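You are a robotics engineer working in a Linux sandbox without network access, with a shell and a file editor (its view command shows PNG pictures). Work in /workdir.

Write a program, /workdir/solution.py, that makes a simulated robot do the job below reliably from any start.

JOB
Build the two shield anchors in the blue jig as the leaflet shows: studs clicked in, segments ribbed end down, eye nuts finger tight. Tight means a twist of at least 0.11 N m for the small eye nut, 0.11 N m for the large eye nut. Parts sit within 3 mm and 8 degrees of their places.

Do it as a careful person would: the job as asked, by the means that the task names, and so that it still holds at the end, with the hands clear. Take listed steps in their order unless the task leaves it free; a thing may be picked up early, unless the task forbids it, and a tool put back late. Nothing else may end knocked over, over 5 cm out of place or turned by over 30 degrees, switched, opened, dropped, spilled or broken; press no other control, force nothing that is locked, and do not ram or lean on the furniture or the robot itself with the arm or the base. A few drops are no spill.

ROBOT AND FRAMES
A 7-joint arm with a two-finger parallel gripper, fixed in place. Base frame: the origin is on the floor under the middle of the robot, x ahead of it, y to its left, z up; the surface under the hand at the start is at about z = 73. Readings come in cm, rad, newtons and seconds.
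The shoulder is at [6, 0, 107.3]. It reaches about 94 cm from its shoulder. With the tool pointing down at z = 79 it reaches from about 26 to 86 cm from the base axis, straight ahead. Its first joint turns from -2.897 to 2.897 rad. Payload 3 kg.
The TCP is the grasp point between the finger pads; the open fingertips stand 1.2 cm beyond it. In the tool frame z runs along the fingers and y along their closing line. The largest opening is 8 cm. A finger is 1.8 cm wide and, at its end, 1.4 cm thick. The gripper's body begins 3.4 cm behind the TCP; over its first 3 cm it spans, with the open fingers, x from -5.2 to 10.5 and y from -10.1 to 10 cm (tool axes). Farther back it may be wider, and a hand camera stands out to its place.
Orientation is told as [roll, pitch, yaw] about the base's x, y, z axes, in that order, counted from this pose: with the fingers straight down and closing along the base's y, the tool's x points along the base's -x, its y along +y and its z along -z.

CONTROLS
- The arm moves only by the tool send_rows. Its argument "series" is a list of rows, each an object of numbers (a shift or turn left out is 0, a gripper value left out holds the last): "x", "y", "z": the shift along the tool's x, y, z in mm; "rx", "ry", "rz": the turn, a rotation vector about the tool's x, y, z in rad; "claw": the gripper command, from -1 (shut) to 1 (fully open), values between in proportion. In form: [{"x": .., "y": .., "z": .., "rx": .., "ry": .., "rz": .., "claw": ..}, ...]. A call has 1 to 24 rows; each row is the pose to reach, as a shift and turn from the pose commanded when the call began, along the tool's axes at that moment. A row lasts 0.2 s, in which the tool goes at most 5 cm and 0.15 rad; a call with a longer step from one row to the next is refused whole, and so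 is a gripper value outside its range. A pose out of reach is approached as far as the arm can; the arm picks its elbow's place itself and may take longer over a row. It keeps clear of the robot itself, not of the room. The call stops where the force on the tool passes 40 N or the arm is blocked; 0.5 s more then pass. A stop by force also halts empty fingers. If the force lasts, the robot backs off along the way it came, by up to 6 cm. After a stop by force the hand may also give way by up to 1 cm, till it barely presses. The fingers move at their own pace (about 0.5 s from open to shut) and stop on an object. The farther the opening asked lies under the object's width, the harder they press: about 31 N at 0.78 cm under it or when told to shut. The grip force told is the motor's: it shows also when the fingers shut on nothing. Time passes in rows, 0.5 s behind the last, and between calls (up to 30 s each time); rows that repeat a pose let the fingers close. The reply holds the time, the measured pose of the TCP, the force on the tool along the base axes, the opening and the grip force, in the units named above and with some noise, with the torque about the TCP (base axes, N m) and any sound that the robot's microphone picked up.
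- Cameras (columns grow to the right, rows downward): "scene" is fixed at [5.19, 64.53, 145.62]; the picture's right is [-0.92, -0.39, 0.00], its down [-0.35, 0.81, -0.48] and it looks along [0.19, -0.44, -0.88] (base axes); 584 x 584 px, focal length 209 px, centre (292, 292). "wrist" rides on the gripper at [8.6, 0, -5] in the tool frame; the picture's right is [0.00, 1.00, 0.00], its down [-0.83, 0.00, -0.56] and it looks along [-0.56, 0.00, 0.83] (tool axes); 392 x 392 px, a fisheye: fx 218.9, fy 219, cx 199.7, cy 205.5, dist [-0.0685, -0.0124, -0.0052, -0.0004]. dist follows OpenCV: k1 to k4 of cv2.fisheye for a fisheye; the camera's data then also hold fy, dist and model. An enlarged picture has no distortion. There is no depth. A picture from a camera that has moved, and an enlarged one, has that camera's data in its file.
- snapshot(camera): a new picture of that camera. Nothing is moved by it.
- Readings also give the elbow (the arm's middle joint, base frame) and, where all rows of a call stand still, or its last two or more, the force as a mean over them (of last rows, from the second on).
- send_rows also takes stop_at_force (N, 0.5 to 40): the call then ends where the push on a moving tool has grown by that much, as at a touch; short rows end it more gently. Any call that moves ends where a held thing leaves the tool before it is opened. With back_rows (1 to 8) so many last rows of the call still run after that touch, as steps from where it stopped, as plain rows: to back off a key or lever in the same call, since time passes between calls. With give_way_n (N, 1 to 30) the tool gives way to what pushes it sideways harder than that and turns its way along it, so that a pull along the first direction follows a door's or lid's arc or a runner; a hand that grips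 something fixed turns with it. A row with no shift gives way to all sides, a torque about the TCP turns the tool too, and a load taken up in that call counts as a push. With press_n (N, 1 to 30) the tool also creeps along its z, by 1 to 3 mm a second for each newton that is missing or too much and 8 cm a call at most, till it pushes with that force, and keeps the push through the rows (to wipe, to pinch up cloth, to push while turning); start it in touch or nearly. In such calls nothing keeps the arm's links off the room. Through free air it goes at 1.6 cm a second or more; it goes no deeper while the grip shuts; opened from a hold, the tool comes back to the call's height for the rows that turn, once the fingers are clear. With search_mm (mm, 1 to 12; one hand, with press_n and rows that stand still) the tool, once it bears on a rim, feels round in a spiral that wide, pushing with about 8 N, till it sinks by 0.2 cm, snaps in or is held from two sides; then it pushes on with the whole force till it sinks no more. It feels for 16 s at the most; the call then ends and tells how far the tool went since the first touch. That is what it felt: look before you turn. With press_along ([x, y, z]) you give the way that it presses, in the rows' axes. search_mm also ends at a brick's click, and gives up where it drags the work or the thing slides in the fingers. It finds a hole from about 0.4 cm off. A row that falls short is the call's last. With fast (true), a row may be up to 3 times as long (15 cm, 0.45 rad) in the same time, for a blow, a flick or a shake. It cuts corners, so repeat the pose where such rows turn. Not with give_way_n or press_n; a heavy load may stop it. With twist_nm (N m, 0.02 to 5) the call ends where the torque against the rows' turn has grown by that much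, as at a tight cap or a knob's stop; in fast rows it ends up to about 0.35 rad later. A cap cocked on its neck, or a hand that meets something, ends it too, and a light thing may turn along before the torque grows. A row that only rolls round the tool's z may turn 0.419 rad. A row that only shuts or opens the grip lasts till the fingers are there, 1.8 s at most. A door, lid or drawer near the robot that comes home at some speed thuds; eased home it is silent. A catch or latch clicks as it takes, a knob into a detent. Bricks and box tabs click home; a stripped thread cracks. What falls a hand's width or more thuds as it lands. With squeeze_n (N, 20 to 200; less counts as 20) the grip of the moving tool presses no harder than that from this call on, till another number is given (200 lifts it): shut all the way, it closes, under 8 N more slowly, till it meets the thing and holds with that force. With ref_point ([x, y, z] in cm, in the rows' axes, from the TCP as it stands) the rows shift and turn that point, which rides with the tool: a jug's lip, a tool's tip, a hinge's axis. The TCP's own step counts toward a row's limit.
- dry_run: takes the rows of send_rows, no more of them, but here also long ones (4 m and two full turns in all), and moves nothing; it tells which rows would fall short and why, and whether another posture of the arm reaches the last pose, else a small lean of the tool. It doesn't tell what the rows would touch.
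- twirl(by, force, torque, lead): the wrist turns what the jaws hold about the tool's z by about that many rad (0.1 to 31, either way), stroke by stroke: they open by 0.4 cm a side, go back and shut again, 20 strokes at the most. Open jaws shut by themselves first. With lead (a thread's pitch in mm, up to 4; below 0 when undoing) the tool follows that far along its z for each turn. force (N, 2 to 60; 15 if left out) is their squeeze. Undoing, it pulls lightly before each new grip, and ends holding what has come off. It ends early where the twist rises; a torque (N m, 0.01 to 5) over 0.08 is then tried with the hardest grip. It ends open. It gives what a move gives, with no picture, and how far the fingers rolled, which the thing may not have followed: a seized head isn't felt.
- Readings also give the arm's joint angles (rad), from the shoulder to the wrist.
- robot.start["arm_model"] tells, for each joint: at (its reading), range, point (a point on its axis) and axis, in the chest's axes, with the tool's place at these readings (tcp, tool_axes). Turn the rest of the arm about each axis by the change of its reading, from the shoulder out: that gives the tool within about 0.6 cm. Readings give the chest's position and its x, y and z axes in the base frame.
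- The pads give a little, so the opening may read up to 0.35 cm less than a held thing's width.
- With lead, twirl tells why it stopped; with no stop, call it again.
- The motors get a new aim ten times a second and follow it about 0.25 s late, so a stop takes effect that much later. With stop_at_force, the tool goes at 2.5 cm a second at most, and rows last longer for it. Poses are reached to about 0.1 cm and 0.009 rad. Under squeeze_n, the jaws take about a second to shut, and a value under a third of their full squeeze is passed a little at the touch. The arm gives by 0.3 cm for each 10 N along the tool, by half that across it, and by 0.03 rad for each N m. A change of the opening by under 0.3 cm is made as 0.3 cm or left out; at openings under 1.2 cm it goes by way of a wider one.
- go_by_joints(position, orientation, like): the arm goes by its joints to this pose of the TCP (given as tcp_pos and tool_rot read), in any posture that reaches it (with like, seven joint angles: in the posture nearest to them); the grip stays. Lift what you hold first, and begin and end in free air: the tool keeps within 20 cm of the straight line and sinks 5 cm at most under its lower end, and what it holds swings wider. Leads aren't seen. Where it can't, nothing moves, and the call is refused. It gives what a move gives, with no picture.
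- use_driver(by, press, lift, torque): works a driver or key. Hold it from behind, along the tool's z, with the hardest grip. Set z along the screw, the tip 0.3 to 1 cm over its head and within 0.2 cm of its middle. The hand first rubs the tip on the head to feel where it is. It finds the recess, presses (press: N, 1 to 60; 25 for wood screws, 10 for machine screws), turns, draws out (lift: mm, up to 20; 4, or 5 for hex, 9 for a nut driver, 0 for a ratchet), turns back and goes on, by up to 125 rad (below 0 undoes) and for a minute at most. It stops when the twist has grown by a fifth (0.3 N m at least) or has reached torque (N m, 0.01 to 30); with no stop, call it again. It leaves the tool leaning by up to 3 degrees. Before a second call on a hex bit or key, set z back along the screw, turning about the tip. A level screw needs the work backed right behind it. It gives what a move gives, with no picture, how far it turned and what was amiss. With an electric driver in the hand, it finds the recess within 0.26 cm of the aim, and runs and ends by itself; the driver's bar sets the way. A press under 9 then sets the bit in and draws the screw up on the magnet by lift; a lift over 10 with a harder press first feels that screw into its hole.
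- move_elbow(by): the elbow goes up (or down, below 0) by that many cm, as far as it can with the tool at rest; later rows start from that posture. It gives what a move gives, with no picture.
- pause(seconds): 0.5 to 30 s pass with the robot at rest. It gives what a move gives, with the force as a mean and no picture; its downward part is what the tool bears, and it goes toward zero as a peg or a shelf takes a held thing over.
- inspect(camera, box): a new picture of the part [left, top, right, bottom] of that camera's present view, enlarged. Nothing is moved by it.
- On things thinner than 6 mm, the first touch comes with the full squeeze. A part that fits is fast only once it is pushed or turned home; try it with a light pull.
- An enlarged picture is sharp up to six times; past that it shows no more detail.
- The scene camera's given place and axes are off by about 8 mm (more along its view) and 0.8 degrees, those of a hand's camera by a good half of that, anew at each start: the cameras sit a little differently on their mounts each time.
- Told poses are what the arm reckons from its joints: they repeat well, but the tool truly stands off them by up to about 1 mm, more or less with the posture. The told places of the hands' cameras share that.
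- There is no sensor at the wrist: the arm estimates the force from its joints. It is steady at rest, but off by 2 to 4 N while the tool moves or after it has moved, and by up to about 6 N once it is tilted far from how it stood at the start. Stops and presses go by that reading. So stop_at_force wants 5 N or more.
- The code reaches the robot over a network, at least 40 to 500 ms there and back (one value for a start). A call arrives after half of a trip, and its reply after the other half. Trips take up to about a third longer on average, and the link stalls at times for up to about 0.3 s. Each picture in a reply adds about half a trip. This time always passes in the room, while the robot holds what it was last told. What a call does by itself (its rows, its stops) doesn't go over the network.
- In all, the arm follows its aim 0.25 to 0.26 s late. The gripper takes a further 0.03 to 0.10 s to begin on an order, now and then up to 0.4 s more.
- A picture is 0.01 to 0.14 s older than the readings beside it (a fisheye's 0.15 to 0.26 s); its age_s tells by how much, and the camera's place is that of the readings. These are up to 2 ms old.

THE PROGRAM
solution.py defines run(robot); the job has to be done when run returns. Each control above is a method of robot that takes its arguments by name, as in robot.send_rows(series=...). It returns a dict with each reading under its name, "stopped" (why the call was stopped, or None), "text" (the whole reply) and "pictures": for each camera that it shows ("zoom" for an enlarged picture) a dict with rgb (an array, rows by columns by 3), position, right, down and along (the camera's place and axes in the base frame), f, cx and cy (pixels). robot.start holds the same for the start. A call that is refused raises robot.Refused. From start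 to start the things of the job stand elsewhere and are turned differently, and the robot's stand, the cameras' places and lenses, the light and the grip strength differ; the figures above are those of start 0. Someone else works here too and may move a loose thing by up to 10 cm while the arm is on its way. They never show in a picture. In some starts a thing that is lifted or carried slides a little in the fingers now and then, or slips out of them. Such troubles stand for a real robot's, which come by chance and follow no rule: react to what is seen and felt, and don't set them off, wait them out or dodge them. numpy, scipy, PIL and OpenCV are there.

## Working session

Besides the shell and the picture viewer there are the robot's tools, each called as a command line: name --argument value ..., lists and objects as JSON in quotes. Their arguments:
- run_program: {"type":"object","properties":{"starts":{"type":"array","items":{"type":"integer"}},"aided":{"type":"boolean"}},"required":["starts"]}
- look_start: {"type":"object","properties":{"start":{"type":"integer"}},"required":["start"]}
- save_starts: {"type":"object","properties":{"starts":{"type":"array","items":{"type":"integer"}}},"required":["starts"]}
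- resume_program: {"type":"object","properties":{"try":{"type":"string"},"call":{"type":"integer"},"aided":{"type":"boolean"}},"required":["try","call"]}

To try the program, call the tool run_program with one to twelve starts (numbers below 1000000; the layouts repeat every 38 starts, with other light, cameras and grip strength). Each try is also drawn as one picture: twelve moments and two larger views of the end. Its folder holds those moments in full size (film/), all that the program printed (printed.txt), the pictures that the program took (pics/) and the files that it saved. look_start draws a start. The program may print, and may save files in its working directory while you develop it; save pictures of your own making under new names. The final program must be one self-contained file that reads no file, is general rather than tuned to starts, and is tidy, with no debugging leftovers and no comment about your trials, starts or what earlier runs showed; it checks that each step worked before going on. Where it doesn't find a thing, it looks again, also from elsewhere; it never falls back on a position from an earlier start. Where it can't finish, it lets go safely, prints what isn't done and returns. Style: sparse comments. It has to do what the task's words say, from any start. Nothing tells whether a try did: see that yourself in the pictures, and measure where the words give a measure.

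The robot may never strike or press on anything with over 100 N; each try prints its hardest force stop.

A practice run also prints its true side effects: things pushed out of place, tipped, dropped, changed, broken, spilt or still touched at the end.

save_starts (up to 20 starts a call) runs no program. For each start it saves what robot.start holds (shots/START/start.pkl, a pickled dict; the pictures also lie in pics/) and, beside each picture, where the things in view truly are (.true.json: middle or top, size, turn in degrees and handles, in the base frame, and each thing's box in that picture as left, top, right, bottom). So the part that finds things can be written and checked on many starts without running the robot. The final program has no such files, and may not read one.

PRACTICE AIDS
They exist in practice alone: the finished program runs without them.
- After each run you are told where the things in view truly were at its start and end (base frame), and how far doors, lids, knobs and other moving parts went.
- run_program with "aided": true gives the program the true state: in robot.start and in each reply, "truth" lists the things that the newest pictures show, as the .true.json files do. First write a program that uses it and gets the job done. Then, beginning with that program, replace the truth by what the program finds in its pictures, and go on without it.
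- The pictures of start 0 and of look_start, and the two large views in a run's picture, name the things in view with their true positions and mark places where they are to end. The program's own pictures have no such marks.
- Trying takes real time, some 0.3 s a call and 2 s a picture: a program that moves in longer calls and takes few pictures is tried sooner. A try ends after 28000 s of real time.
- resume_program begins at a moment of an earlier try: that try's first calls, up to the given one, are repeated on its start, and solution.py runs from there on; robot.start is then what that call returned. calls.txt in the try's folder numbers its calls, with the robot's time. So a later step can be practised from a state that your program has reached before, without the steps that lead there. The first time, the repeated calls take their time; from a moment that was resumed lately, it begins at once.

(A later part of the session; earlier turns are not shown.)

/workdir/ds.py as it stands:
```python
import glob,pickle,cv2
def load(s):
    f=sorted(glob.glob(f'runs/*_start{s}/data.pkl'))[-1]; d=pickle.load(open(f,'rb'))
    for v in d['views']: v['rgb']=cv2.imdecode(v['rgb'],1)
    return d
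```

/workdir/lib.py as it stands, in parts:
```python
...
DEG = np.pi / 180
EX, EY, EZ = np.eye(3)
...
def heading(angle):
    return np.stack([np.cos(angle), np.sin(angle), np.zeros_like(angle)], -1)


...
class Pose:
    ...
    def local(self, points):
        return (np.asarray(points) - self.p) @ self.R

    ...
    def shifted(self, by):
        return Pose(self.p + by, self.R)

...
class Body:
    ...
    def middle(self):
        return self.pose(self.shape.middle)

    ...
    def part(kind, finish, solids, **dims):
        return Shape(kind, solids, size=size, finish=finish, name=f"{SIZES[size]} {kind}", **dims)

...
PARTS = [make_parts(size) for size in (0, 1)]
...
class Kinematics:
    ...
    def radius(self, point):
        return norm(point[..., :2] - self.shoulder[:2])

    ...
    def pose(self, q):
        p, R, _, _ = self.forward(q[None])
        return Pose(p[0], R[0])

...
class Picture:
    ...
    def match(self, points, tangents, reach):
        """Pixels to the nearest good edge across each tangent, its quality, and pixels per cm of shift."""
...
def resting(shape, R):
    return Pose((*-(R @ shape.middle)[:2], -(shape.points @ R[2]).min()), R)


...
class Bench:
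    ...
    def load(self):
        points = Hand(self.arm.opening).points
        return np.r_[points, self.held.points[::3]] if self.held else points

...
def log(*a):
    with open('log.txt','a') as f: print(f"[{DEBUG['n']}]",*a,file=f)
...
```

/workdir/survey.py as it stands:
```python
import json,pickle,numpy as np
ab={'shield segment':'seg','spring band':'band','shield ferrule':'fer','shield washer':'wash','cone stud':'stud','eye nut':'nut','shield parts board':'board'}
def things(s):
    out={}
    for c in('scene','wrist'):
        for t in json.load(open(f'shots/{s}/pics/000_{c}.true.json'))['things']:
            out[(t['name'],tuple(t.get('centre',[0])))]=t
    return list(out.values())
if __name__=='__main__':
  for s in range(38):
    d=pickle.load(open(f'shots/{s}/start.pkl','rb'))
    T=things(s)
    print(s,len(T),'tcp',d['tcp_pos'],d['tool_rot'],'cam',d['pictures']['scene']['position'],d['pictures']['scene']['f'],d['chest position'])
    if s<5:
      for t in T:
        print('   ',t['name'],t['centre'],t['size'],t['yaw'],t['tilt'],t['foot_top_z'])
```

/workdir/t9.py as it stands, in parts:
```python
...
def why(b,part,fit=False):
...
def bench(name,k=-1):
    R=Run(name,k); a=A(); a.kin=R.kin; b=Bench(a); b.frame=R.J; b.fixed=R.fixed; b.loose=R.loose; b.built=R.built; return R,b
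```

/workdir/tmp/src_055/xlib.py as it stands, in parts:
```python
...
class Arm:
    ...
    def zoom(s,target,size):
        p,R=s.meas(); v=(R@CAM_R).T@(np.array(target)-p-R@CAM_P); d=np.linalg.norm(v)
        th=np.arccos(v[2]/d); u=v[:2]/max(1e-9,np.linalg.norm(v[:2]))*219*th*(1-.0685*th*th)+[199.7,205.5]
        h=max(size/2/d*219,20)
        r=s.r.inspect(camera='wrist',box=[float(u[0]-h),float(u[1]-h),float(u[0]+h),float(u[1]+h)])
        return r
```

View /workdir/tmp/m.png

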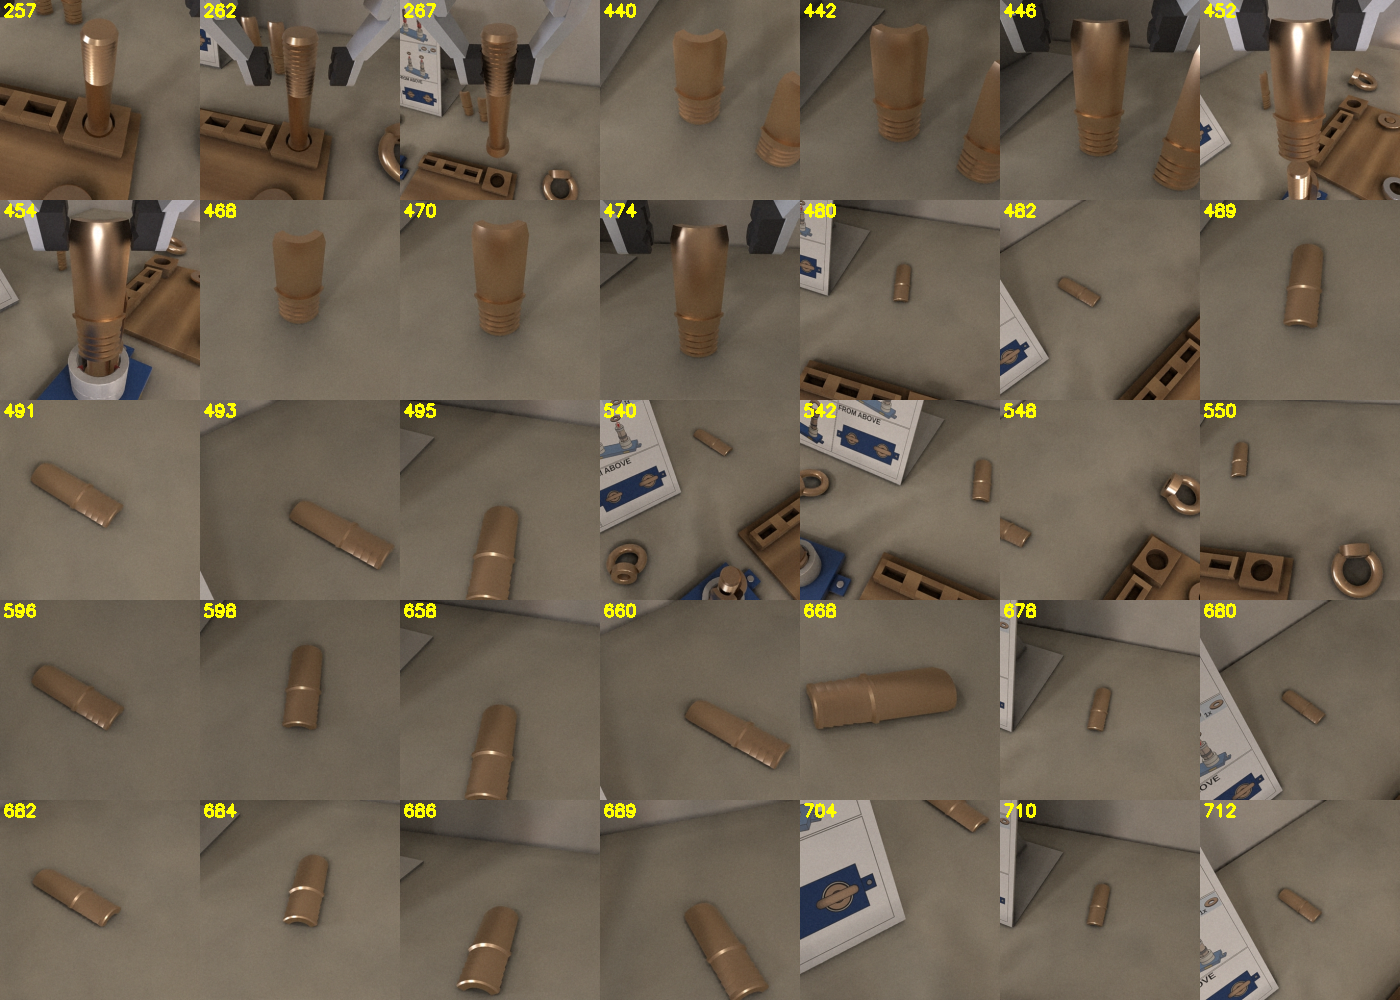

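```bash
cd /workdir && export OMP_NUM_THREADS=1 && ./mk.sh && cat > tmp/tri.py <<'E'
import json,numpy as np,cv2
def ray(n,u,v):
    d=json.load(open(f'runs/065_start243/pics/{n:03d}_zoom.json')); im=cv2.imread(f'runs/065_start243/pics/{n:03d}_zoom.png'); s=im.shape[0]/200
    u,v=(200-u)*s,(200-v)*s
    r=np.array(d['along'])+(u-d['cx'])/d['f']*np.array(d['right'])+(v-d['cy'])/d['f']*np.array(d['down']); p=np.array(d['position'])
    return (p+r*(73.8-p[2])/r[2]).round(1)
print('before',ray(489,122,85),ray(491,77,95),'ends',ray(489,119,125),ray(489,125,45))
print('after',ray(682,76,97),ray(684,106,92),'ends',ray(684,100,124),ray(684,112,57))
d=json.load(open(f'runs/065_start243/pics/668_zoom.json')); print(d)
E
python tmp/tri.py; sed -n 660,680p runs/065_start243/calls.txt | tr '\n' ';'; cat src/b_models.py; cat t23.py; ls *.py
```

```text
before [83.8 42.1 73.8] [82.3 43.  73.8] ends [81.3 38.8 73.8] [86.7 46.  73.8]
after [84.  44.3 73.8] [83.9 43.9 73.8] ends [81.4 40.9 73.8] [87.2 48.1 73.8]
{'position': [79.7, 30.56, 97.89], 'right': [-0.7081, -0.7061, -0.0009], 'down': [-0.6664, 0.6679, 0.3315], 'along': [-0.2335, 0.2353, -0.9435], 'f': 797.5, 'cx': 581.4, 'cy': 252.5, 'age_s': 0.215}
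660 944.6 s go_by_joints;661 944.7 s inspect;662 945.8 s go_by_joints;663 945.9 s inspect;664 946.7 s send_rows;665 948.8 s go_by_joints;666 948.8 s inspect;667 950.5 s go_by_joints;668 950.5 s inspect;669 951.3 s send_rows;670 953.5 s go_by_joints;671 953.6 s inspect;672 954.5 s send_rows;673 955.7 s go_by_joints;674 955.8 s inspect;675 958.1 s go_by_joints;676 958.2 s inspect;677 989.0 s send_rows;678 991.2 s go_by_joints;679 991.3 s inspect;680 993.8 s go_by_joints;

# ---------------------------------------------------------------- the things of the job

TABLE_Z = 73.0
BENCH_X, BENCH_Y = (-44, 58), (-25, 36)
CHEST_CORNER = (BENCH_X[0] - 2.5, 1, 22)
CUP_X = (-6.5, 6.5)
CUP_TOP = 4.9
PLATE_TOP = 1.3
BOARD_TOP = 0.9
PEG_SHOULDER = 1.7
RACK_TOP = 2.7
SLOTS_X = (-3.5, 1.5, -8.5)
SEGMENT_HALF = 54 * DEG
SIZES = ("small", "large")
ROUND = ("stud", "band", "ferrule", "washer")


def make_parts(size):
    r = (0.8, 1.0)[size]
    tall, long = (10.8, 12.3)[size], (7.4, 8.6)[size]
    inner, outer = r + 0.04, 1.5 * r + 0.22

    def part(kind, finish, solids, **dims):
        return Shape(kind, solids, size=size, finish=finish, name=f"{SIZES[size]} {kind}", **dims)

    def ring(kind, finish, hole, rim, height, bevel):
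        profile = [(hole, bevel, 1), (rim, bevel, 1), (rim, height - bevel, 1), (hole, height - bevel, 1)]
        if kind == "ferrule":
            profile[:1] = [(hole, height - 0.3, 1), (rim - 0.14, height - 0.3, 0), (rim - 0.14, bevel, 1)]
        return part(kind, finish, [Lathe(profile)], rim=rim, height=height)

    foot, neck, plain = ((1.17, 1.08, 7.22), (1.44, 1.31, 8.88))[size]
    stud = Lathe([(0, 0, 0), (foot, 0, 1), (neck, 1.58, 1), (r - 0.04, 1.58, 0), (r - 0.04, plain, 1),
                  (r, plain + 0.12, 0), (r, tall - 0.2, 0), (r - 0.14, tall, 2), (0, tall, 0)])
    ribs = [(outer, z, 0.5) for z in (0.95, 1.57, 2.19)]
    segment = Lathe([(inner + 0.2, 0, 1), (outer, 0, 1), *ribs, (outer, 3.25, 0), (outer + 0.16, 3.45, 0),
                     (outer + 0.16, 3.65, 1), (outer, 3.65, 0), (outer, long - 0.62, 0.6),
                     (outer - 0.22, long, 1.5), (inner, long, 1.5), (inner, 0.8, 0)], SEGMENT_HALF)
    collar = Lathe([(r, 0.04, 1), (2.2 * r, 0.04, 1), (2.2 * r, 1.6 * r - 0.04, 1), (r, 1.6 * r - 0.04, 1)])
    parts = [part("stud", "bronze", [stud], rim=r, height=tall),
             part("segment", "bronze", [segment], rim=outer, height=long, inner=inner),
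             ring("band", "black", outer + 0.05, outer + 0.21, 1.0, 0.03),
             ring("ferrule", "steel", r + 0.055, outer + 0.19, 1.2, 0.01),
             ring("washer", "bronze", r + 0.05, outer + 0.58, 0.3, 0.04),
             part("eye nut", "bronze", [collar, Hoop(2.9 * r, 0.8 * r, 3.56 * r, 2.3)], rim=2.2 * r,
                  height=7.26 * r, unit=r, pitch=r / 4)]
    return {p.kind: p for p in parts}


def make_jig():
    solids = [Box((-11, -4, 0), (11, 4, PLATE_TOP)), *[Box((x, -1.2, 0), (x + 2.3, 1.2, 0.6)) for x in (-13.3, 11)]]
    for x, r in zip(CUP_X, (2.3, 2.6)):
        solids.append(Lathe([(r - 0.86, PLATE_TOP, 0), (r, PLATE_TOP, 1), (r, CUP_TOP, 1), (r - 0.7, CUP_TOP, 1),
                             (r - 0.86, CUP_TOP - 0.14, 1)], at=(x, 0, 0), step=0.35))
    bolt = [(0, 0.6, 0), (0.5, 0.6, 0), (0.5, 1.0, 1), (0, 1.0, 0)]
    return Shape("jig", solids + [Lathe(bolt, at=(x, 0, 0)) for x in (-12.3, 12.3)])


def make_board(size):
    block, rack, ends, r = ((2.2, 1.3, 1.9, 0.6), (2.5, 1.4, 2.25, 0.8))[size]
    peg = [(0, BOARD_TOP, 0), (r + 0.5, BOARD_TOP, 0), (r + 0.5, PEG_SHOULDER, 0), (r, PEG_SHOULDER, 0), (r, 2.2, 1),
           (0, 2.2, 0)]
    return Shape("board", [Box((-11.5, -11, 0), (11.5, 11, BOARD_TOP)),
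                           Box((-8.5 - ends, 8 - rack, BOARD_TOP), (1.5 + ends, 8 + rack, RACK_TOP)),
                           Box((7.5 - block, 8 - block, BOARD_TOP), (7.5 + block, 8 + block, RACK_TOP)),
                           Lathe(peg, at=(7, 0, 0))])


class Drawing(Shape):
    """A shape that is recognised by the given lines alone."""

    def __init__(self, kind, solids, lines, step):
        super().__init__(kind, solids)
        self.lines = join([line_samples(a, b, step) for a, b in lines])

    def edges(self, eye):
        return self.lines


def finger_edges(opening):
    lines = [((0.88, 0.96, -0.45), (0.88, 0.96, 0.85)), ((0.8, 0.84, -0.53), (-0.8, 0.84, -0.53)),
             ((-0.88, 0.1, -0.53), (-0.88, 0.75, -0.53)), ((0.88, 0.1, 1.01), (0.88, 0.85, 1.01)),
             ((0.88, 0.88, -0.6), (0.88, 1.6, -1.7))] + opening / 2 * EY
    return Drawing("fingers", [Box((-1, -1, -1), (1, 1, 1))], [*lines, *lines * (1, -1, 1)], 0.07)


def make_leaflet():
    """It is drawn lying in its xy plane, with the middle of its lower edge at the origin."""
    lines = [((x, 0.8, 0), (x, 27, 0)) for x in (-21, -20.2, -6.73, 6.73, 20.2, 21)]
    lines += [((-20.2, y, 0), (20.2, y, 0)) for y in (0, 0.8, 9.55, 18.3, 27.05, 30.1)]
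    return Drawing("leaflet", [Box((-21, 0, -0.3), (21, 30.1, 0))], lines, 1.5)


def make_chest():
    """The chest of drawers beside the table, from the near corner of its top."""
    lines = [((0, 0, 0), (-25, 0, 0)), ((0, 0, 0), (0, 25, 0))]
    return Drawing("chest", [Box((-30, 0, -20), (0, 42, 0)), Box((-30, 8, 0), (-4, 42, 40))], lines, 1.0)


class Hand(Shape):
    """The fingers at an opening, and the gripper's body, as boxes in the tool frame."""
    BODY = [Box((-2.1, -10.3, -6.5), (2.1, 10.3, -3.4)), Box((-3.0, -10.3, -12.3), (3.0, 10.3, -6.0)),
            Box((-5.3, -1.7, -8.2), (0, 1.7, -4.1)), Box((6.8, -1.8, -8.4), (10.7, 1.8, -4.3)),
            Box((0, -1, -9.8), (8, 1, -6.5)), Box((-4.5, -8.8, -15.6), (4.5, 4.5, -10.3))]
    FINGER = [((-0.9, 0, -0.6), (0.9, 1.45, 1.2)), ((-1.0, 0.8, -1.4), (1.0, 2.15, -0.55)),
              ((-1.05, 1.3, -3.4), (1.05, 2.65, -1.4))]

    def __init__(self, opening):
        ends = [(np.array(box) + opening / 2 * EY) * (1, side, 1) for box in self.FINGER for side in (1, -1)]
        self.kind, self.solids = "hand", [Box(x.min(0), x.max(0)) for x in ends]
        self.middle, self.reach = np.array([0, 0, -1.0]), opening / 2 + 3.6

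    def points(self):
        return np.concatenate([box.surface(0.4 if k < 2 else 0.8) for k, box in enumerate(self.solids)])


PARTS = [make_parts(size) for size in (0, 1)]
BOARDS = [make_board(size) for size in (0, 1)]
JIG = make_jig()
LEAFLET = make_leaflet()
CHEST = make_chest()


def seats(frame, shape):
    """The poses in which a part sits in its place in the jig."""
    top = 3.0 + PARTS[shape.size]["segment"].height
    height = {"stud": 1.4, "segment": 3.0, "band": 6.65, "ferrule": top - 1.0, "washer": top + 0.2,
              "eye nut": top + 0.5}[shape.kind]
    seat = frame @ Pose((CUP_X[shape.size], 0, height), rot(90 * DEG * EZ))
    return [seat @ turn for turn in spins(3 if shape.kind == "segment" else 24)]
from t9 import *
# perturbation check of surveyed states
for name in sys.argv[2:]:
  for seed in range(int(sys.argv[1])):
    R,b=bench(name,0); g=np.random.default_rng(seed)
    if b.missing(): R,b=bench(name,1)
    if b.missing() or b.built: print(name,'incomplete'); break
    d=.25*heading(b.kin.bearing(b.frame.p))+g.normal(0,.12,3)*[1,1,0]; b.kin.points-=d; b.kin.tool=b.kin.tool.shifted(-d)
    b.loose=[Body(p.shape,p.pose.shifted(g.normal(0,.07,3)*[1,1,0])).turned(g.normal(0,.03)*EZ) for p in b.loose]
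    B=Dry(b); B.out=[]; t=time.time(); B.TRIES=12
    B.scout.find_furniture=B.scout.find_jig=B.scout.complete=lambda:0; B.recover=lambda e:e.args[0]=='shoved' or (_ for _ in ()).throw(Stuck(e.args[0]))
    try: B.build()
    except Stuck as e: B.out.append(f"!!{e}")
    print(name,round(time.time()-t),' '.join(x if x[:2]!='RE' else x.split('[')[0][3:] for x in B.out),flush=True)
ds.py
e1.py
ed.py
lib.py
m1.py
m2.py
m3.py
m4.py
m5.py
meas.py
mont.py
off.py
s2.py
show.py
solution.py
sumlog.py
survey.py
sv.py
t1.py
t10.py
t11.py
t12.py
t13.py
t14.py
t15.py
t16.py
t17.py
t18.py
t19.py
t2.py
t20.py
t21.py
t22.py
t23.py
t24.py
t3.py
t4.py
t5.py
t6.py
t7.py
t8.py
t9.py
tx.py
```

```bash
cd /workdir && cat t9.py; cat t24.py; cat src/xdev.py; cat mont.py; ls shots | tr '\n' ' '
```

```text
from t6 import *
def why(b,part,fit=False):
    P=b.planner; C=collections.Counter()
    for g in grasps(part.shape):
        for turn in spins(24 if part.shape.kind in ROUND else 1):
            pose=part.pose@turn@g.pose
            if not(pose.z[2]<.1 and abs(pose.R[2,1])<.6): continue
            d=min(P.relief.depths(pose(Hand(g.width+gap).points))[0].max()+.1 for gap in(2,1.2,.8))
            if d>g.slack: C['finger']+=1; continue
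            pose=pose.shifted(max(d,0)*EZ)
            if not np.isfinite(P.palm_costs([pose])[0]): C['palm']+=1; continue
            q,s=b.kin.postures([pose])
            if not np.isfinite(s[0]): C['reach']+=1; continue
            if not P.links_clear(q)[0]: C['links']+=1; continue
            C['ok' if P.station([pose],Hand(8).points) else 'hover']+=1
    return dict(C)
def top(b,part,s):
    R=b.planner.relief; H=R.heights[0].reshape(R.size); c=np.int32(R.frame.local(part.middle)[:2]/R.CELL); H=np.pad(H,130)[c[0]:c[0]+260,c[1]:c[1]+260].T[::-1]
    im=cv2.applyColorMap(np.uint8(np.clip(np.sqrt(H/22),0,1)*255),cv2.COLORMAP_JET); d=unit(b.frame.R.T@(b.kin.shoulder-part.middle)*[1,1,0])
    cv2.line(im,tuple(np.int32(130+d[:2]*[60,-60]).tolist()),tuple(np.int32(130+d[:2]*[120,-120]).tolist()),(255,255,255)); cv2.putText(im,str(s),(3,14),0,.5,(255,255,255)); return im
if __name__=='__main__':
  ims=[]
  for s in map(int,sys.argv[1:]):
    J,T,kin,fixed=world(s); a=A(); a.kin=kin; b=Bench(a); b.frame=J; b.fixed=fixed; b.loose=T; B=Dry(b); B.out=[]
    B.scout.find_furniture=B.scout.find_jig=B.scout.complete=lambda:0; B.recover=lambda e:(b.loose.append(b.refuted[-1]),(_ for _ in ()).throw(Stuck(e.args[0]))); m=[x.name for x in b.missing()]
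    for S in b.missing().elements(): b.loose.append(Body(S,lay_downs(S)[0][0].shifted(next(b.planner.free_spots(1)))))
    try: B.build()
    except Stuck as e:
        p=[x for x in b.loose if x.shape.name in str(e)][0]; print(s,m,p.shape.name,round(angle_between(p.pose.z,EZ)/DEG),why(b,p),flush=True); ims.append(top(b,p,s))
  show(ims,5)
def bench(name,k=-1):
    R=Run(name,k); a=A(); a.kin=R.kin; b=Bench(a); b.frame=R.J; b.fixed=R.fixed; b.loose=R.loose; b.built=R.built; return R,b
from t9 import *
import glob
for name in sys.argv[1:]:
    n=len(glob.glob(f'runs/{name}/survey*.pkl'))
    for k in range(n):
        R,b=bench(name,k)
        if len(b.built)==10: break
    else: continue
    out=[]
    for size in (0,1):
        band=[x for x in b.built if x.shape is PARTS[size]['band']][0]; B=Builder(b); r='none'
        for b.cramped in (False,True):
            for i,t in enumerate(B.parkings(band.shape)):
                p=b.planner.plan(band,t,CARRY)
                if p and r=='none': r='set%d c%.1f%s'%(i,p.cost,'cr'*b.cramped)
            if r!='none': break
        out.append(r)
    print(name[4:],*out,end=' | ',flush=True)

# ---- development harness
import pickle,time,os,sys
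np.set_printoptions(precision=3,suppress=True,linewidth=200)
DEBUG={'n':0,'truth':None,'k':0}
def log(*a):
    with open('log.txt','a') as f: print(f"[{DEBUG['n']}]",*a,file=f)
class Dev:
    def __init__(s,robot):
        s.r=robot; s.start=robot.start; s.Refused=robot.Refused; DEBUG['truth']=robot.start.get('truth')
    def __getattr__(s,name):
        def f(**a):
            DEBUG['n']+=1
            try: r=getattr(s.r,name)(**a)
            except s.Refused as e: log('  REFUSED',{k:np.round(v,2).tolist() for k,v in a.items() if k!='series'},str(e)[:200]); raise
            if r.get('truth'): DEBUG['truth']=r['truth']
            if name not in('inspect','snapshot'):
                with open('texts.txt','a') as o:
                    b={k:v for k,v in a.items() if k!='series'}
                    if 'series' in a: b['rows']=len(a['series']); b['last']={k:round(v,3) for k,v in a['series'][-1].items()}
                    print('#',DEBUG['n'],name,b,'\n'+r['text'],file=o)
            return r
        return f
def draw(p,bodies,edges=False,others=(),z=1,text=''):
    im=cv2.resize(p.rgb[...,::-1].copy(),None,fx=z,fy=z,interpolation=cv2.INTER_CUBIC)
    if edges: im[p.gaps.min(0)==0]=(255,0,0)
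    for b in bodies:
        P,T=p.outline(b,[o for o in others if o is not b])
        for u in np.round((p.pixels(P[p.shows(P)])+.5)*z-.5).astype(int): im[u[1],u[0]]=(0,255,0)
    im=im[::-1,::-1].copy(); cv2.putText(im,text,(3,14),0,.45,(0,255,255),1); return im
def dump(tag,p,bodies,others=()):
    os.makedirs('d',exist_ok=True); DEBUG['k']+=1
    cv2.imwrite(f"d/{DEBUG['n']:04d}_{DEBUG['k']:03d}_{tag}.png",draw(p,bodies,others=others,text=f"{DEBUG['n']} {tag} "+' '.join('%.2f'%b.score for b in bodies[:3])))
KINDS={'shield segment':'segment','spring band':'band','shield ferrule':'ferrule','shield washer':'washer','cone stud':'stud','eye nut':'eye nut'}
def truth_bodies(T):
    out=[]
    for t in T:
        sz,_,k=t['name'].partition(' ')
        if k not in KINDS: continue
        s=PARTS[SIZES.index(sz)][KINDS[k]]
        R=rot(t['yaw']*DEG*EZ)@rot(t['tilt']*DEG*EX)
        if s.kind=='segment': R=R@rot(np.pi/2*EZ)
        out.append(Body(s,Pose(np.array(t['centre'])-R@s.middle,R)))
    return out
def brief(r):
    skip=('t:','tcp_pos','tool_rot','wrist_force','moment','gripper_width','grip_force','joint','elbow','chest')
    return f"p{np.array(r['tcp_pos'])} F{np.round(r['wrist_force'],1)} M{np.round(r['moment'],2)} w{r['gripper_width']} g{r['grip_force']} | "+' / '.join(l for l in r['text'].split('\n') if l and not l.startswith(skip))
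import sys,cv2,numpy as np
def mont(ims,cols,size=None):
    ims=[cv2.imread(i) if isinstance(i,str) else i for i in ims]
    if size: ims=[cv2.resize(i,(size,int(size*i.shape[0]/i.shape[1])),interpolation=cv2.INTER_AREA if size<i.shape[1] else cv2.INTER_CUBIC) for i in ims]
    h=max(i.shape[0] for i in ims);w=max(i.shape[1] for i in ims)
    rows=(len(ims)+cols-1)//cols
    o=np.zeros((rows*h,cols*w,3),np.uint8)
    for k,i in enumerate(ims): o[k//cols*h:k//cols*h+i.shape[0],k%cols*w:k%cols*w+i.shape[1]]=i
    return o
if __name__=='__main__':
    cv2.imwrite(sys.argv[1],mont(sys.argv[4:],int(sys.argv[2]),int(sys.argv[3])))
0 1 10 11 12 13 14 15 16 17 18 19 2 20 21 22 227 23 24 25 26 27 28 29 3 30 31 32 33 34 35 36 37 4 5 6 7 8 9 
```

save_starts --starts '[243,235]'

```text
shots/243: start.pkl, pics/000_scene.true.json, pics/000_wrist.true.json
shots/235: start.pkl, pics/000_scene.true.json, pics/000_wrist.true.json
```

```bash
cd /workdir && export OMP_NUM_THREADS=1 && cat t6.py | head -60; ls runs | grep -E "start(15|53|91|129|167|205)$"; ls runs | grep -E "start(7|45|83|121|159|197)$"; python - <<'E'
import glob,json,numpy as np,cv2
# find wide searches in 235
run='065_start235'
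fs=sorted(glob.glob(f'runs/{run}/pics/*zoom.json'),key=lambda f:int(f.split('/')[-1].split('_')[0]))
prev=None;out=[]
for i,f in enumerate(fs):
    d=json.load(open(f)); n=int(f.split('/')[-1].split('_')[0])
    if d['position'][2]>108 and prev and prev[1]<106 and n>250: out.append(n)
    prev=(n,d['position'][2])
print(out)
E
```

```text
from off import *
from survey import things
JJ=pickle.load(open('tmp/JJ.pkl','rb'))
def world(s):
    J=Pose(*JJ[s]); T=truth_bodies(things(s)); kin=Kinematics(pickle.load(open(f'shots/{s}/start.pkl','rb')))
    fixed=[Body(JIG,J),Body(CHEST,J@Pose((-46.6,1,21.9))),Body(LEAFLET,J@Pose((0,21,.7),rot(60*DEG*EX)))]
    for z in (0,1):
        g={k:[t for t in T if t.shape is PARTS[z][k]] for k in('stud','washer')}
        if g['stud'] and g['washer']:
            a,b=g['stud'][0].pose.p,g['washer'][0].pose.p; yaw=np.arctan2(*(a-b)[1::-1])-np.arctan2(8,.5); R=rot(yaw*EZ)
            fixed.insert(1+z,Body(BOARDS[z],Pose([*(b-R@[7,0,0])[:2],73],R)))
    return J,T,kin,fixed
class A: pass
class Dry(Builder):
    out=[]
    def pick(s,plan):
        b=s.bench; s.plan=plan; s.failed.append(plan.grasp); b.loose.remove(plan.part); b.held=centred(Body(plan.part.shape,plan.station.pose.inv()@plan.part.pose),plan.grasp.pose.p); return True
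    seize=pick
    def drag(s,by):
        s.out.append('DRAG:'+s.tag()+str(by.round())); s.t=s.plan.part.pose.shifted(by); s.bench.loose.append(s.let_go())
    def shove(s,pl):
        part,st,op,shift,tp=pl; shift=shift-unit(shift); b=s.bench; s.out.append(f'SHOVE{op}'+'t'*tp+str((b.frame.R.T@shift).round()[:2])); b.loose.remove(part); g=np.random.default_rng(len(s.out))
        for k in range(200):
            q=part.turned(g.normal(0,.35)*EZ); q=Body(q.shape,q.pose.shifted(shift*g.uniform(.7,1)+g.normal(0,.5+k/100,3)*[1,1,0])); P=q.points
            q=Body(q.shape,q.pose.shifted(-np.min(P[:,2]-ground(b.fixed,P)[:,2])*EZ))
            if min(o.distance(q.points+.15*EZ).min() for o in b.bodies)>0 and np.ptp(ground(b.fixed,q.points)[:,2])<.1+k/100: break
        b.loose.append(q); raise Lost('shoved',q.middle)
    def carry(s,targets):
        st=s.bench.planner.put(s.bench.held,targets)
        if not st: raise Stuck('noput')
        s.t=targets[st.index]; return s.t
    def tag(s):
        p=s.plan.part; return f"{'sL'[p.shape.size]}{p.shape.kind[:3]}{s.plan.cost:.1f}"
    def set_down(s,targets):
        s.parked.append(s.carry(targets).p); s.out.append('RE:'+s.tag()+str(s.bench.frame.local(s.t.p).round(1)).replace(' ',',').replace(',,',',')); s.bench.loose.append(s.let_go())
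    def insert(s,*a):
        if s.plan.cost>3.5: s.out.append(s.tag())
        return True
    def lodged(s,*a): return False
    def let_go(s): p=Body(s.bench.held.shape,s.t); s.bench.held=None; return p
    def confirm(s,p): s.bench.built.append(Body(p.shape,min(s.free_seats(p.shape),key=lambda x:norm(rotvec(x.R@p.pose.R.T))))); return True
    def tighten(s,n): pass
    def inspect(s,*a): pass
if __name__=='__main__':
  for s in map(int,sys.argv[1:]):
    J,T,kin,fixed=world(s); t=time.time(); a=A(); a.kin=kin; b=Bench(a); b.frame=J; b.fixed=fixed; b.loose=T; B=Dry(b); B.out=[]
    B.scout.find_furniture=B.scout.find_jig=B.scout.complete=lambda:0; B.recover=lambda e:(_ for _ in ()).throw(Stuck(e.args[0]))
    for S in b.missing().elements(): b.loose.append(Body(S,lay_downs(S)[0][0].shifted(next(b.planner.free_spots(1)))))
    try: B.build()
    except Stuck as e: B.out.append(f"!!{e} {[(J.local(x.middle).round()[:2].tolist(),round(kin.radius(x.middle))) for x in b.loose if x.shape.name in str(e)]} sh{J.local(kin.shoulder).round()[:2]}")
    print(s,round(time.time()-t),' '.join(B.out),flush=True)
038_start15
043_start15
045_start205
021_start7
022_start7
023_start7
032_start45
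033_start45
035_start45
040_start7
041_start121
044_start159
[404, 478, 702, 766, 877, 1061, 1136, 1214, 1300]
```

```bash
cd /workdir && export OMP_NUM_THREADS=1 && python - <<'E'
import glob,json,numpy as np,cv2
run='065_start235'
fs=sorted(glob.glob(f'runs/{run}/pics/*zoom.png'),key=lambda f:int(f.split('/')[-1].split('_')[0]))
ns=[int(f.split('/')[-1].split('_')[0]) for f in fs]
rows=[]
for n in [404, 478, 702, 766, 877, 1061, 1136, 1214, 1300]:
    i=ns.index(n); r=[]
    for k in range(i-5,i+4):
        im=cv2.resize(cv2.imread(fs[k]),(170,170),interpolation=cv2.INTER_AREA)[::-1,::-1].copy(); cv2.putText(im,str(ns[k]),(3,16),0,.5,(0,255,255),2); r.append(im)
    rows.append(np.hstack(r))
cv2.imwrite('tmp/m.png',np.vstack(rows))
E
```

```text
(no output)
```

View /workdir/tmp/m.png

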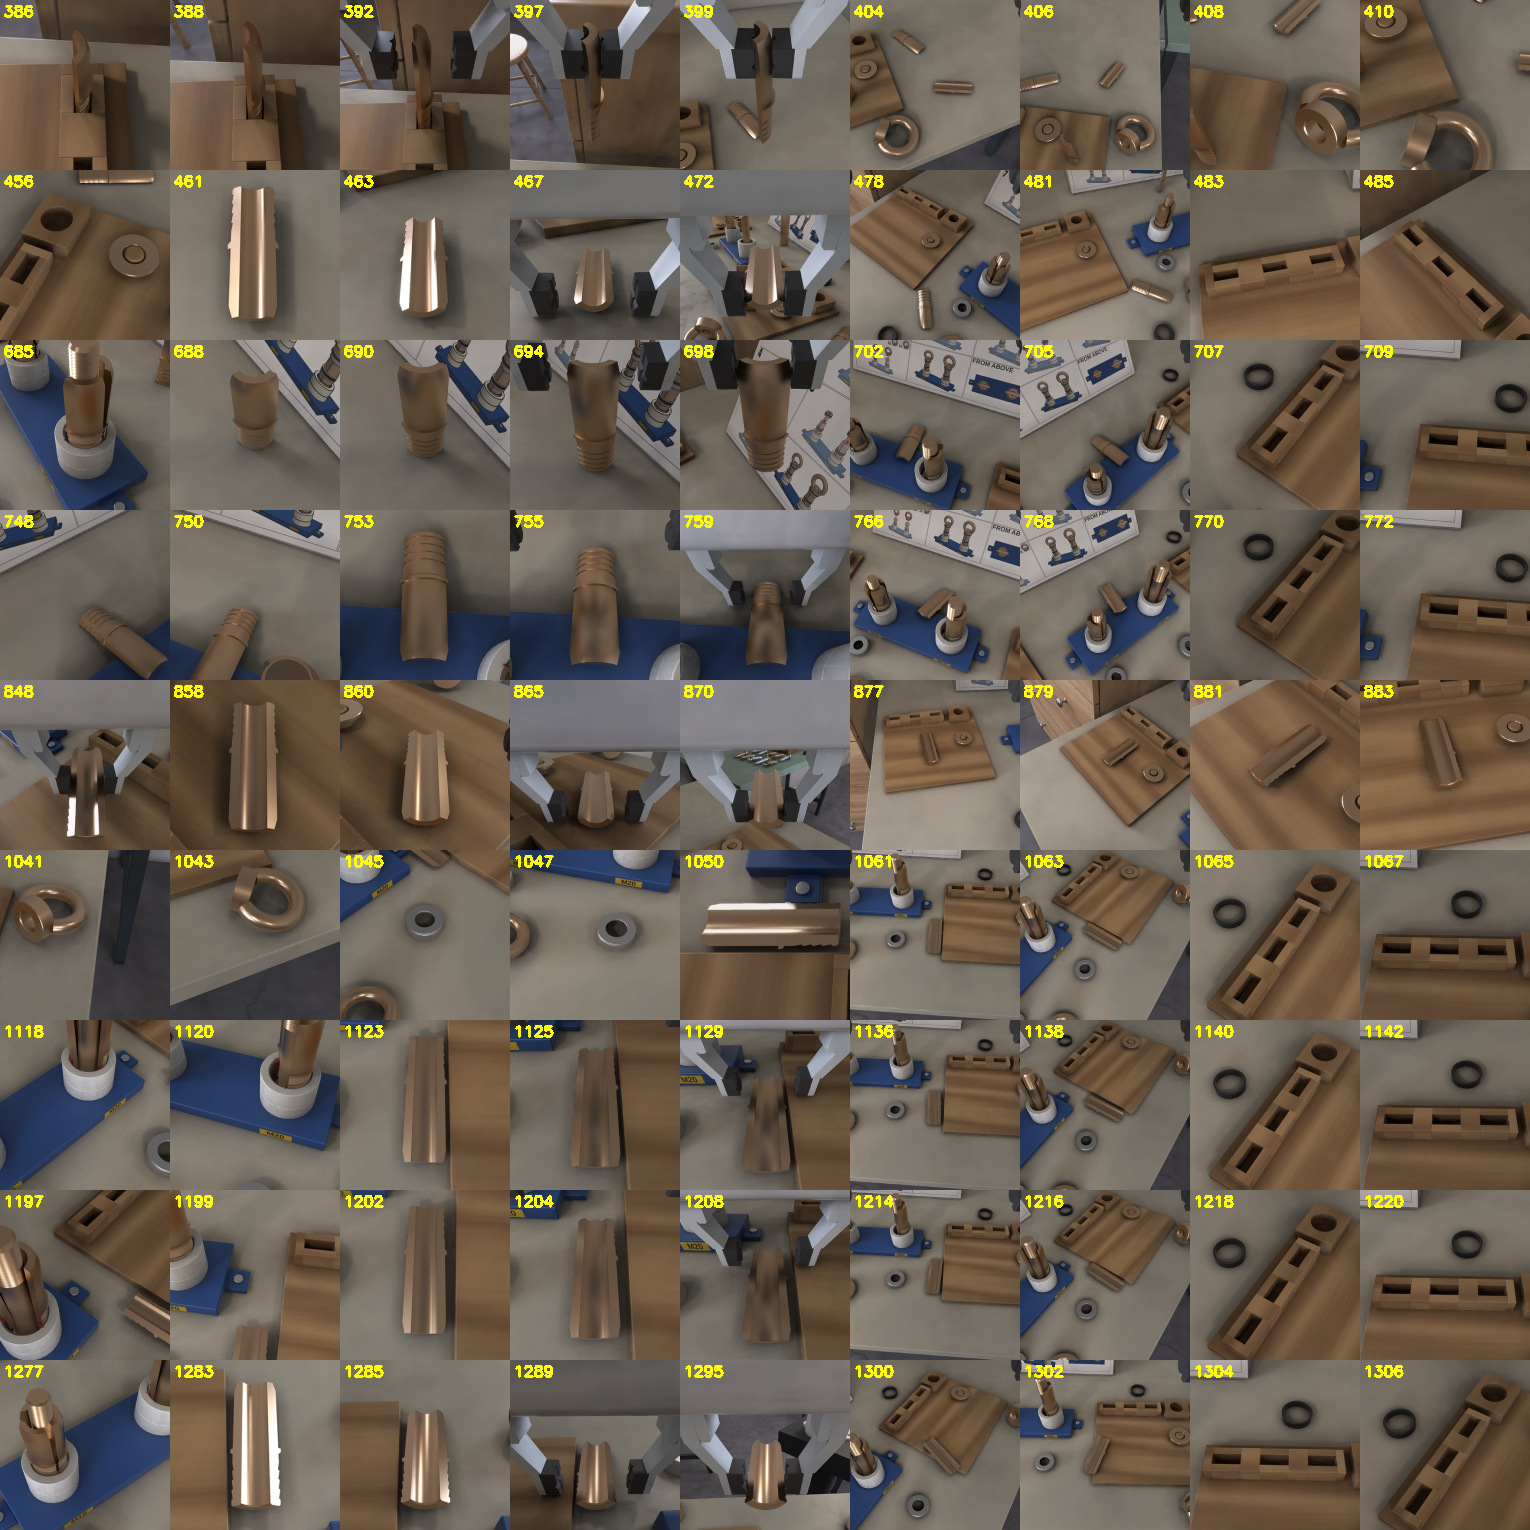

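```bash
cd /workdir && python - <<'E'
import glob,re,collections
C=collections.defaultdict(lambda:[0,0]); per=collections.Counter(); N=0
for f in sorted(glob.glob('runs/0[3-6]*/log.txt')):
    if int(f.split('/')[1][:3])<35: continue
    cur=None; n=0; N+=1
    for l in open(f):
        m=re.match(r'\[\d+\] pick (\w+) ([\w ]+) \[(.*?)\] cost',l)
        if m:
            z=float(m[3].split()[2]); cur=(m[2], 'lying' if z<2.8 and m[2] in('segment','stud') else '',m[1]); C[cur][0]+=1
        elif 'REPLAN' in l or ('RECOVER' in l and 'slipped' not in l):
            if cur and ('REPLAN' in l or 'gripped' in l or 'moved' in l): C[cur][0]-=1
            cur=None
        elif 'RECOVER' in l and cur: C[cur][1]+=1; n+=1; cur=None
    per[n]+=1
    if n>2: print(f,n)
for k in sorted(C): print(k,C[k],round(C[k][1]/max(C[k][0],1),3))
print(N,sorted(per.items()))
E
cat off.py | head -40
```

```text
runs/039_start29/log.txt 4
runs/039_start92/log.txt 3
runs/041_start144/log.txt 3
runs/043_start11/log.txt 5
runs/043_start12/log.txt 7
runs/043_start14/log.txt 4
runs/043_start15/log.txt 4
runs/043_start17/log.txt 7
runs/043_start19/log.txt 14
runs/043_start20/log.txt 11
runs/043_start25/log.txt 6
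runs/043_start28/log.txt 5
runs/043_start6/log.txt 7
runs/043_start9/log.txt 7
runs/044_start153/log.txt 6
runs/044_start154/log.txt 7
runs/044_start159/log.txt 5
runs/044_start160/log.txt 9
runs/044_start162/log.txt 4
runs/044_start165/log.txt 9
runs/044_start168/log.txt 7
runs/044_start170/log.txt 7
runs/044_start174/log.txt 4
runs/044_start176/log.txt 12
runs/044_start178/log.txt 5
('band', '', 'large') [105, 13] 0.124
('band', '', 'small') [101, 17] 0.168
('eye nut', '', 'large') [110, 4] 0.036
('eye nut', '', 'small') [104, 1] 0.01
('ferrule', '', 'large') [126, 18] 0.143
('ferrule', '', 'small') [118, 20] 0.169
('segment', '', 'large') [282, 31] 0.11
('segment', '', 'small') [322, 29] 0.09
('segment', 'lying', 'large') [78, 3] 0.038
('segment', 'lying', 'small') [49, 4] 0.082
('stud', '', 'large') [88, 13] 0.148
('stud', '', 'small') [94, 20] 0.213
('stud', 'lying', 'large') [15, 0] 0.0
('stud', 'lying', 'small') [26, 0] 0.0
('washer', '', 'large') [89, 11] 0.124
('washer', '', 'small') [86, 9] 0.105
97 [(0, 46), (1, 21), (2, 5), (3, 2), (4, 5), (5, 4), (6, 2), (7, 7), (9, 2), (11, 1), (12, 1), (14, 1)]
from lib import *
import json,glob
from mont import mont
def pic(run,n,mount):
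    f=glob.glob(f'runs/{run}/pics/{n:03d}_zoom.json')[0]; d=json.load(open(f)); d['rgb']=cv2.imread(f[:-4]+'png')[...,::-1].copy(); return Picture(d,mount)
def show(ims,cols=4,size=None): cv2.imwrite('tmp/a.png',mont(ims,cols,size))
from ds import load
def old(s):
    d=load(s); m,J,M=[Pose(*x) for x in pickle.load(open('tmp/cal2.pkl','rb'))[s]]; P={}
    for v in d['views']:
        p=Picture(v,m); p.fingers=Body(Hand(v['w']),p.told@M.inv()); P.setdefault(v['tag'],[]).append(p)
    return P,J,truth_bodies(d['truth'])
def plane(p,F,xr,yr,ppc,tick=5):
    X,Y=np.meshgrid(np.arange(xr[0],xr[1],1/ppc),np.arange(yr[1],yr[0],-1/ppc)); im=p.sample(p.rgb[...,::-1].copy(),p.pixels(F(np.dstack([X,Y,0*X]))))
    for x in np.arange(np.ceil(xr[0]/tick)*tick,xr[1],tick): c=int((x-xr[0])*ppc); im[::6,c]=(0,255,0); cv2.putText(im,'%g'%x,(c,10),0,.35,(0,255,255))
    for y in np.arange(np.floor(yr[1]/tick)*tick,yr[0],-tick): c=int((yr[1]-y)*ppc); im[c,::6]=(0,255,0); cv2.putText(im,'%g'%y,(0,c),0,.35,(0,255,255))
    return im
def unpack(L):
    S=lambda k,z:{'jig':JIG,'leaflet':LEAFLET,'chest':CHEST}.get(k) or (BOARDS[z] if k=='board' else PARTS[z][k])
    return [Body(S(k,z),Pose(p,R),s) for k,z,p,R,s in L]
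class Run:
    def __init__(s,name,k=0):
        s.name=name; d=s.d=pickle.load(open(sorted(glob.glob(f'runs/{name}/survey*.pkl'))[k],'rb'))
        s.fixed=unpack(d['fixed']); s.loose=unpack(d['loose']); s.built=unpack(d.get('built',[])); s.J=s.fixed[0].pose; s.T=truth_bodies(d['truth'] or []); s.mount=Pose(*d['mount']); s.tm=Pose(*d['tm']); s.looks={l['n']:l for l in d['looks']}
        s.start=pickle.load(open(f"shots/{int(name.split('start')[1])%38}/start.pkl",'rb')); s.kin=Kinematics(s.start)
    def pic(s,n):
        p=pic(s.name,sorted(int(os.path.basename(f).split('_')[0]) for f in glob.glob(f'runs/{s.name}/pics/*zoom.json'))[list(s.looks).index(n)],s.mount); p.fingers=Body(Hand(s.looks[n]['w'] if n in s.looks else 8),p.told@s.tm.inv()); p.n=n; return p
    def tiles(s):
        ns=[n for n,l in s.looks.items() if l['r']==15]; return [s.pic(n) for n in ns if n<ns[0]+40]
```

```bash
cd /workdir && export OMP_NUM_THREADS=1 && python - <<'E'
import glob,re,collections
C=collections.defaultdict(lambda:[0,0]); per=collections.Counter(); N=0
for f in sorted(glob.glob('runs/0[2-6]*/log.txt')):
    r=int(f.split('/')[1][:3])
    if r<26 or r in(39,43,44): continue
    cur=None; n=0; N+=1
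    for l in open(f):
        m=re.match(r'\[\d+\] pick (\w+) ([\w ]+) \[(.*?)\] cost',l)
        if m:
            z=float(m[3].split()[2]); cur=(m[2], 'lying' if z<2.8 and m[2] in('segment','stud') else ''); C[cur][0]+=1
        elif 'REPLAN' in l or ('RECOVER' in l and 'slipped' not in l):
            if cur and ('REPLAN' in l or 'gripped' in l or 'moved' in l): C[cur][0]-=1
            cur=None
        elif 'RECOVER' in l and cur: C[cur][1]+=1; n+=1; cur=None
    per[n]+=1
    if n>2: print(f,n)
for k in sorted(C): print(k,C[k],round(C[k][1]/max(C[k][0],1),3))
print(N,sorted(per.items()))
E
cat > t25.py <<'E'
from t9 import *
R,b=bench('045_start205',0)
b.kin=b.arm.kin=Kinematics(pickle.load(open('shots/243/start.pkl','rb')))
S=PARTS[1]['segment']; print(b.frame.p,b.kin.shoulder,[b.frame.local(x.pose.p) for x in b.fixed])
b.loose=[x for x in b.loose if x.shape.kind not in('segment','stud')]
for mid in([84.3,44.3],[83.8,42.5],[82.8,41.5],[82,40]):
  for hollow_down in (1,0):
    d=heading(49*DEG); x=EZ*(1 if hollow_down else -1); Rm=np.c_[x,np.cross(d,x),d]
    P=resting(S,Rm).shifted(np.array([*mid,73.0])); part=Body(S,P); part=Body(S,P.shifted(np.r_[mid-part.middle[:2],0]))
    b.loose.append(part); b.cramped=True
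    print(part.middle,b.kin.radius(part.middle).round(1),b.kin.radius(part.pose.p).round(1),why(b,part),flush=True); b.loose.pop()
E
python t25.py
```

```text
runs/041_start144/log.txt 3
('band', '') [122, 3] 0.025
('eye nut', '') [154, 3] 0.019
('ferrule', '') [132, 6] 0.045
('segment', '') [402, 14] 0.035
('segment', 'lying') [51, 3] 0.059
('stud', '') [136, 2] 0.015
('washer', '') [107, 1] 0.009
81 [(0, 58), (1, 15), (2, 7), (3, 1)]Traceback (most recent call last):
  File "/workdir/t25.py", line 2, in <module>
    R,b=bench('045_start205',0)
        ~~~~~^^^^^^^^^^^^^^^^^^
  File "/workdir/t9.py", line 32, in bench
    R=Run(name,k); a=A(); a.kin=R.kin; b=Bench(a); b.frame=R.J; b.fixed=R.fixed; b.loose=R.loose; b.built=R.built; return R,b
  File "/workdir/off.py", line 23, in __init__
    s.name=name; d=s.d=pickle.load(open(sorted(glob.glob(f'runs/{name}/survey*.pkl'))[k],'rb'))
                                        ~~~~~~~~~~~~~~~~~~~~~~~~~~~~~~~~~~~~~~~~~~~~~^^^
IndexError: list index out of range
```

```bash
cd /workdir && export OMP_NUM_THREADS=1 && sed -i 's/045_start205/043_start15/' t25.py && python t25.py; grep -h "grip_force" runs/054_start2*/texts.txt | awk '{print int($2)}' | sort -n | uniq -c | tr '\n' ';'; for r in runs/054_start*; do grep -h grip_force $r/texts.txt | awk '{print $2}' | sort -n | tail -1; done | tr '\n' ' '
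```

```text
[46.285 44.225 72.986] [  5.99    0.011 107.3  ] [array([0., 0., 0.]), array([-26.716,  -9.419,  -0.002]), array([26.653, -5.305,  0.081]), array([-46.644,   1.218,  21.863]), array([-7.151, 21.167,  0.795])]
[84.3   44.3   73.632] 90.0 85.9 {'finger': 18, 'reach': 24, 'palm': 20}
[84.3   44.3   73.632] 90.0 85.9 {'finger': 18, 'reach': 24, 'palm': 20}
[83.8   42.5   73.632] 88.7 84.6 {'finger': 18, 'reach': 29, 'palm': 14, 'hover': 1}
[83.8   42.5   73.632] 88.7 84.6 {'finger': 18, 'reach': 29, 'palm': 14, 'hover': 1}
[82.8   41.5   73.632] 87.3 83.3 {'finger': 18, 'reach': 28, 'palm': 14, 'ok': 2}
[82.8   41.5   73.632] 87.3 83.3 {'finger': 18, 'reach': 28, 'palm': 14, 'ok': 2}
[82.    40.    73.632] 85.9 81.9 {'finger': 18, 'reach': 25, 'palm': 14, 'ok': 4, 'hover': 1}
[82.    40.    73.632] 85.9 81.9 {'finger': 18, 'reach': 25, 'palm': 14, 'ok': 4, 'hover': 1}
   4171 0;      5 11;      5 13;      5 14;     31 15;    187 16;    457 17;    325 18;    194 19;     50 20;     42 21;      8 22;      7 25;      7 26;     83 27;    142 28;    316 29;    107 30;     40 31;     62 32;     16 33;     35 34;     61 35;     60 36;     88 37;     74 38;     17 39;      7 40;     12 41;     48 42;     95 43;     35 44;     28 45;30.4 30.4 33.4 29.5 31.6 45.5 30.5 38.4 28.6 36.7 45.5 39.4 
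```

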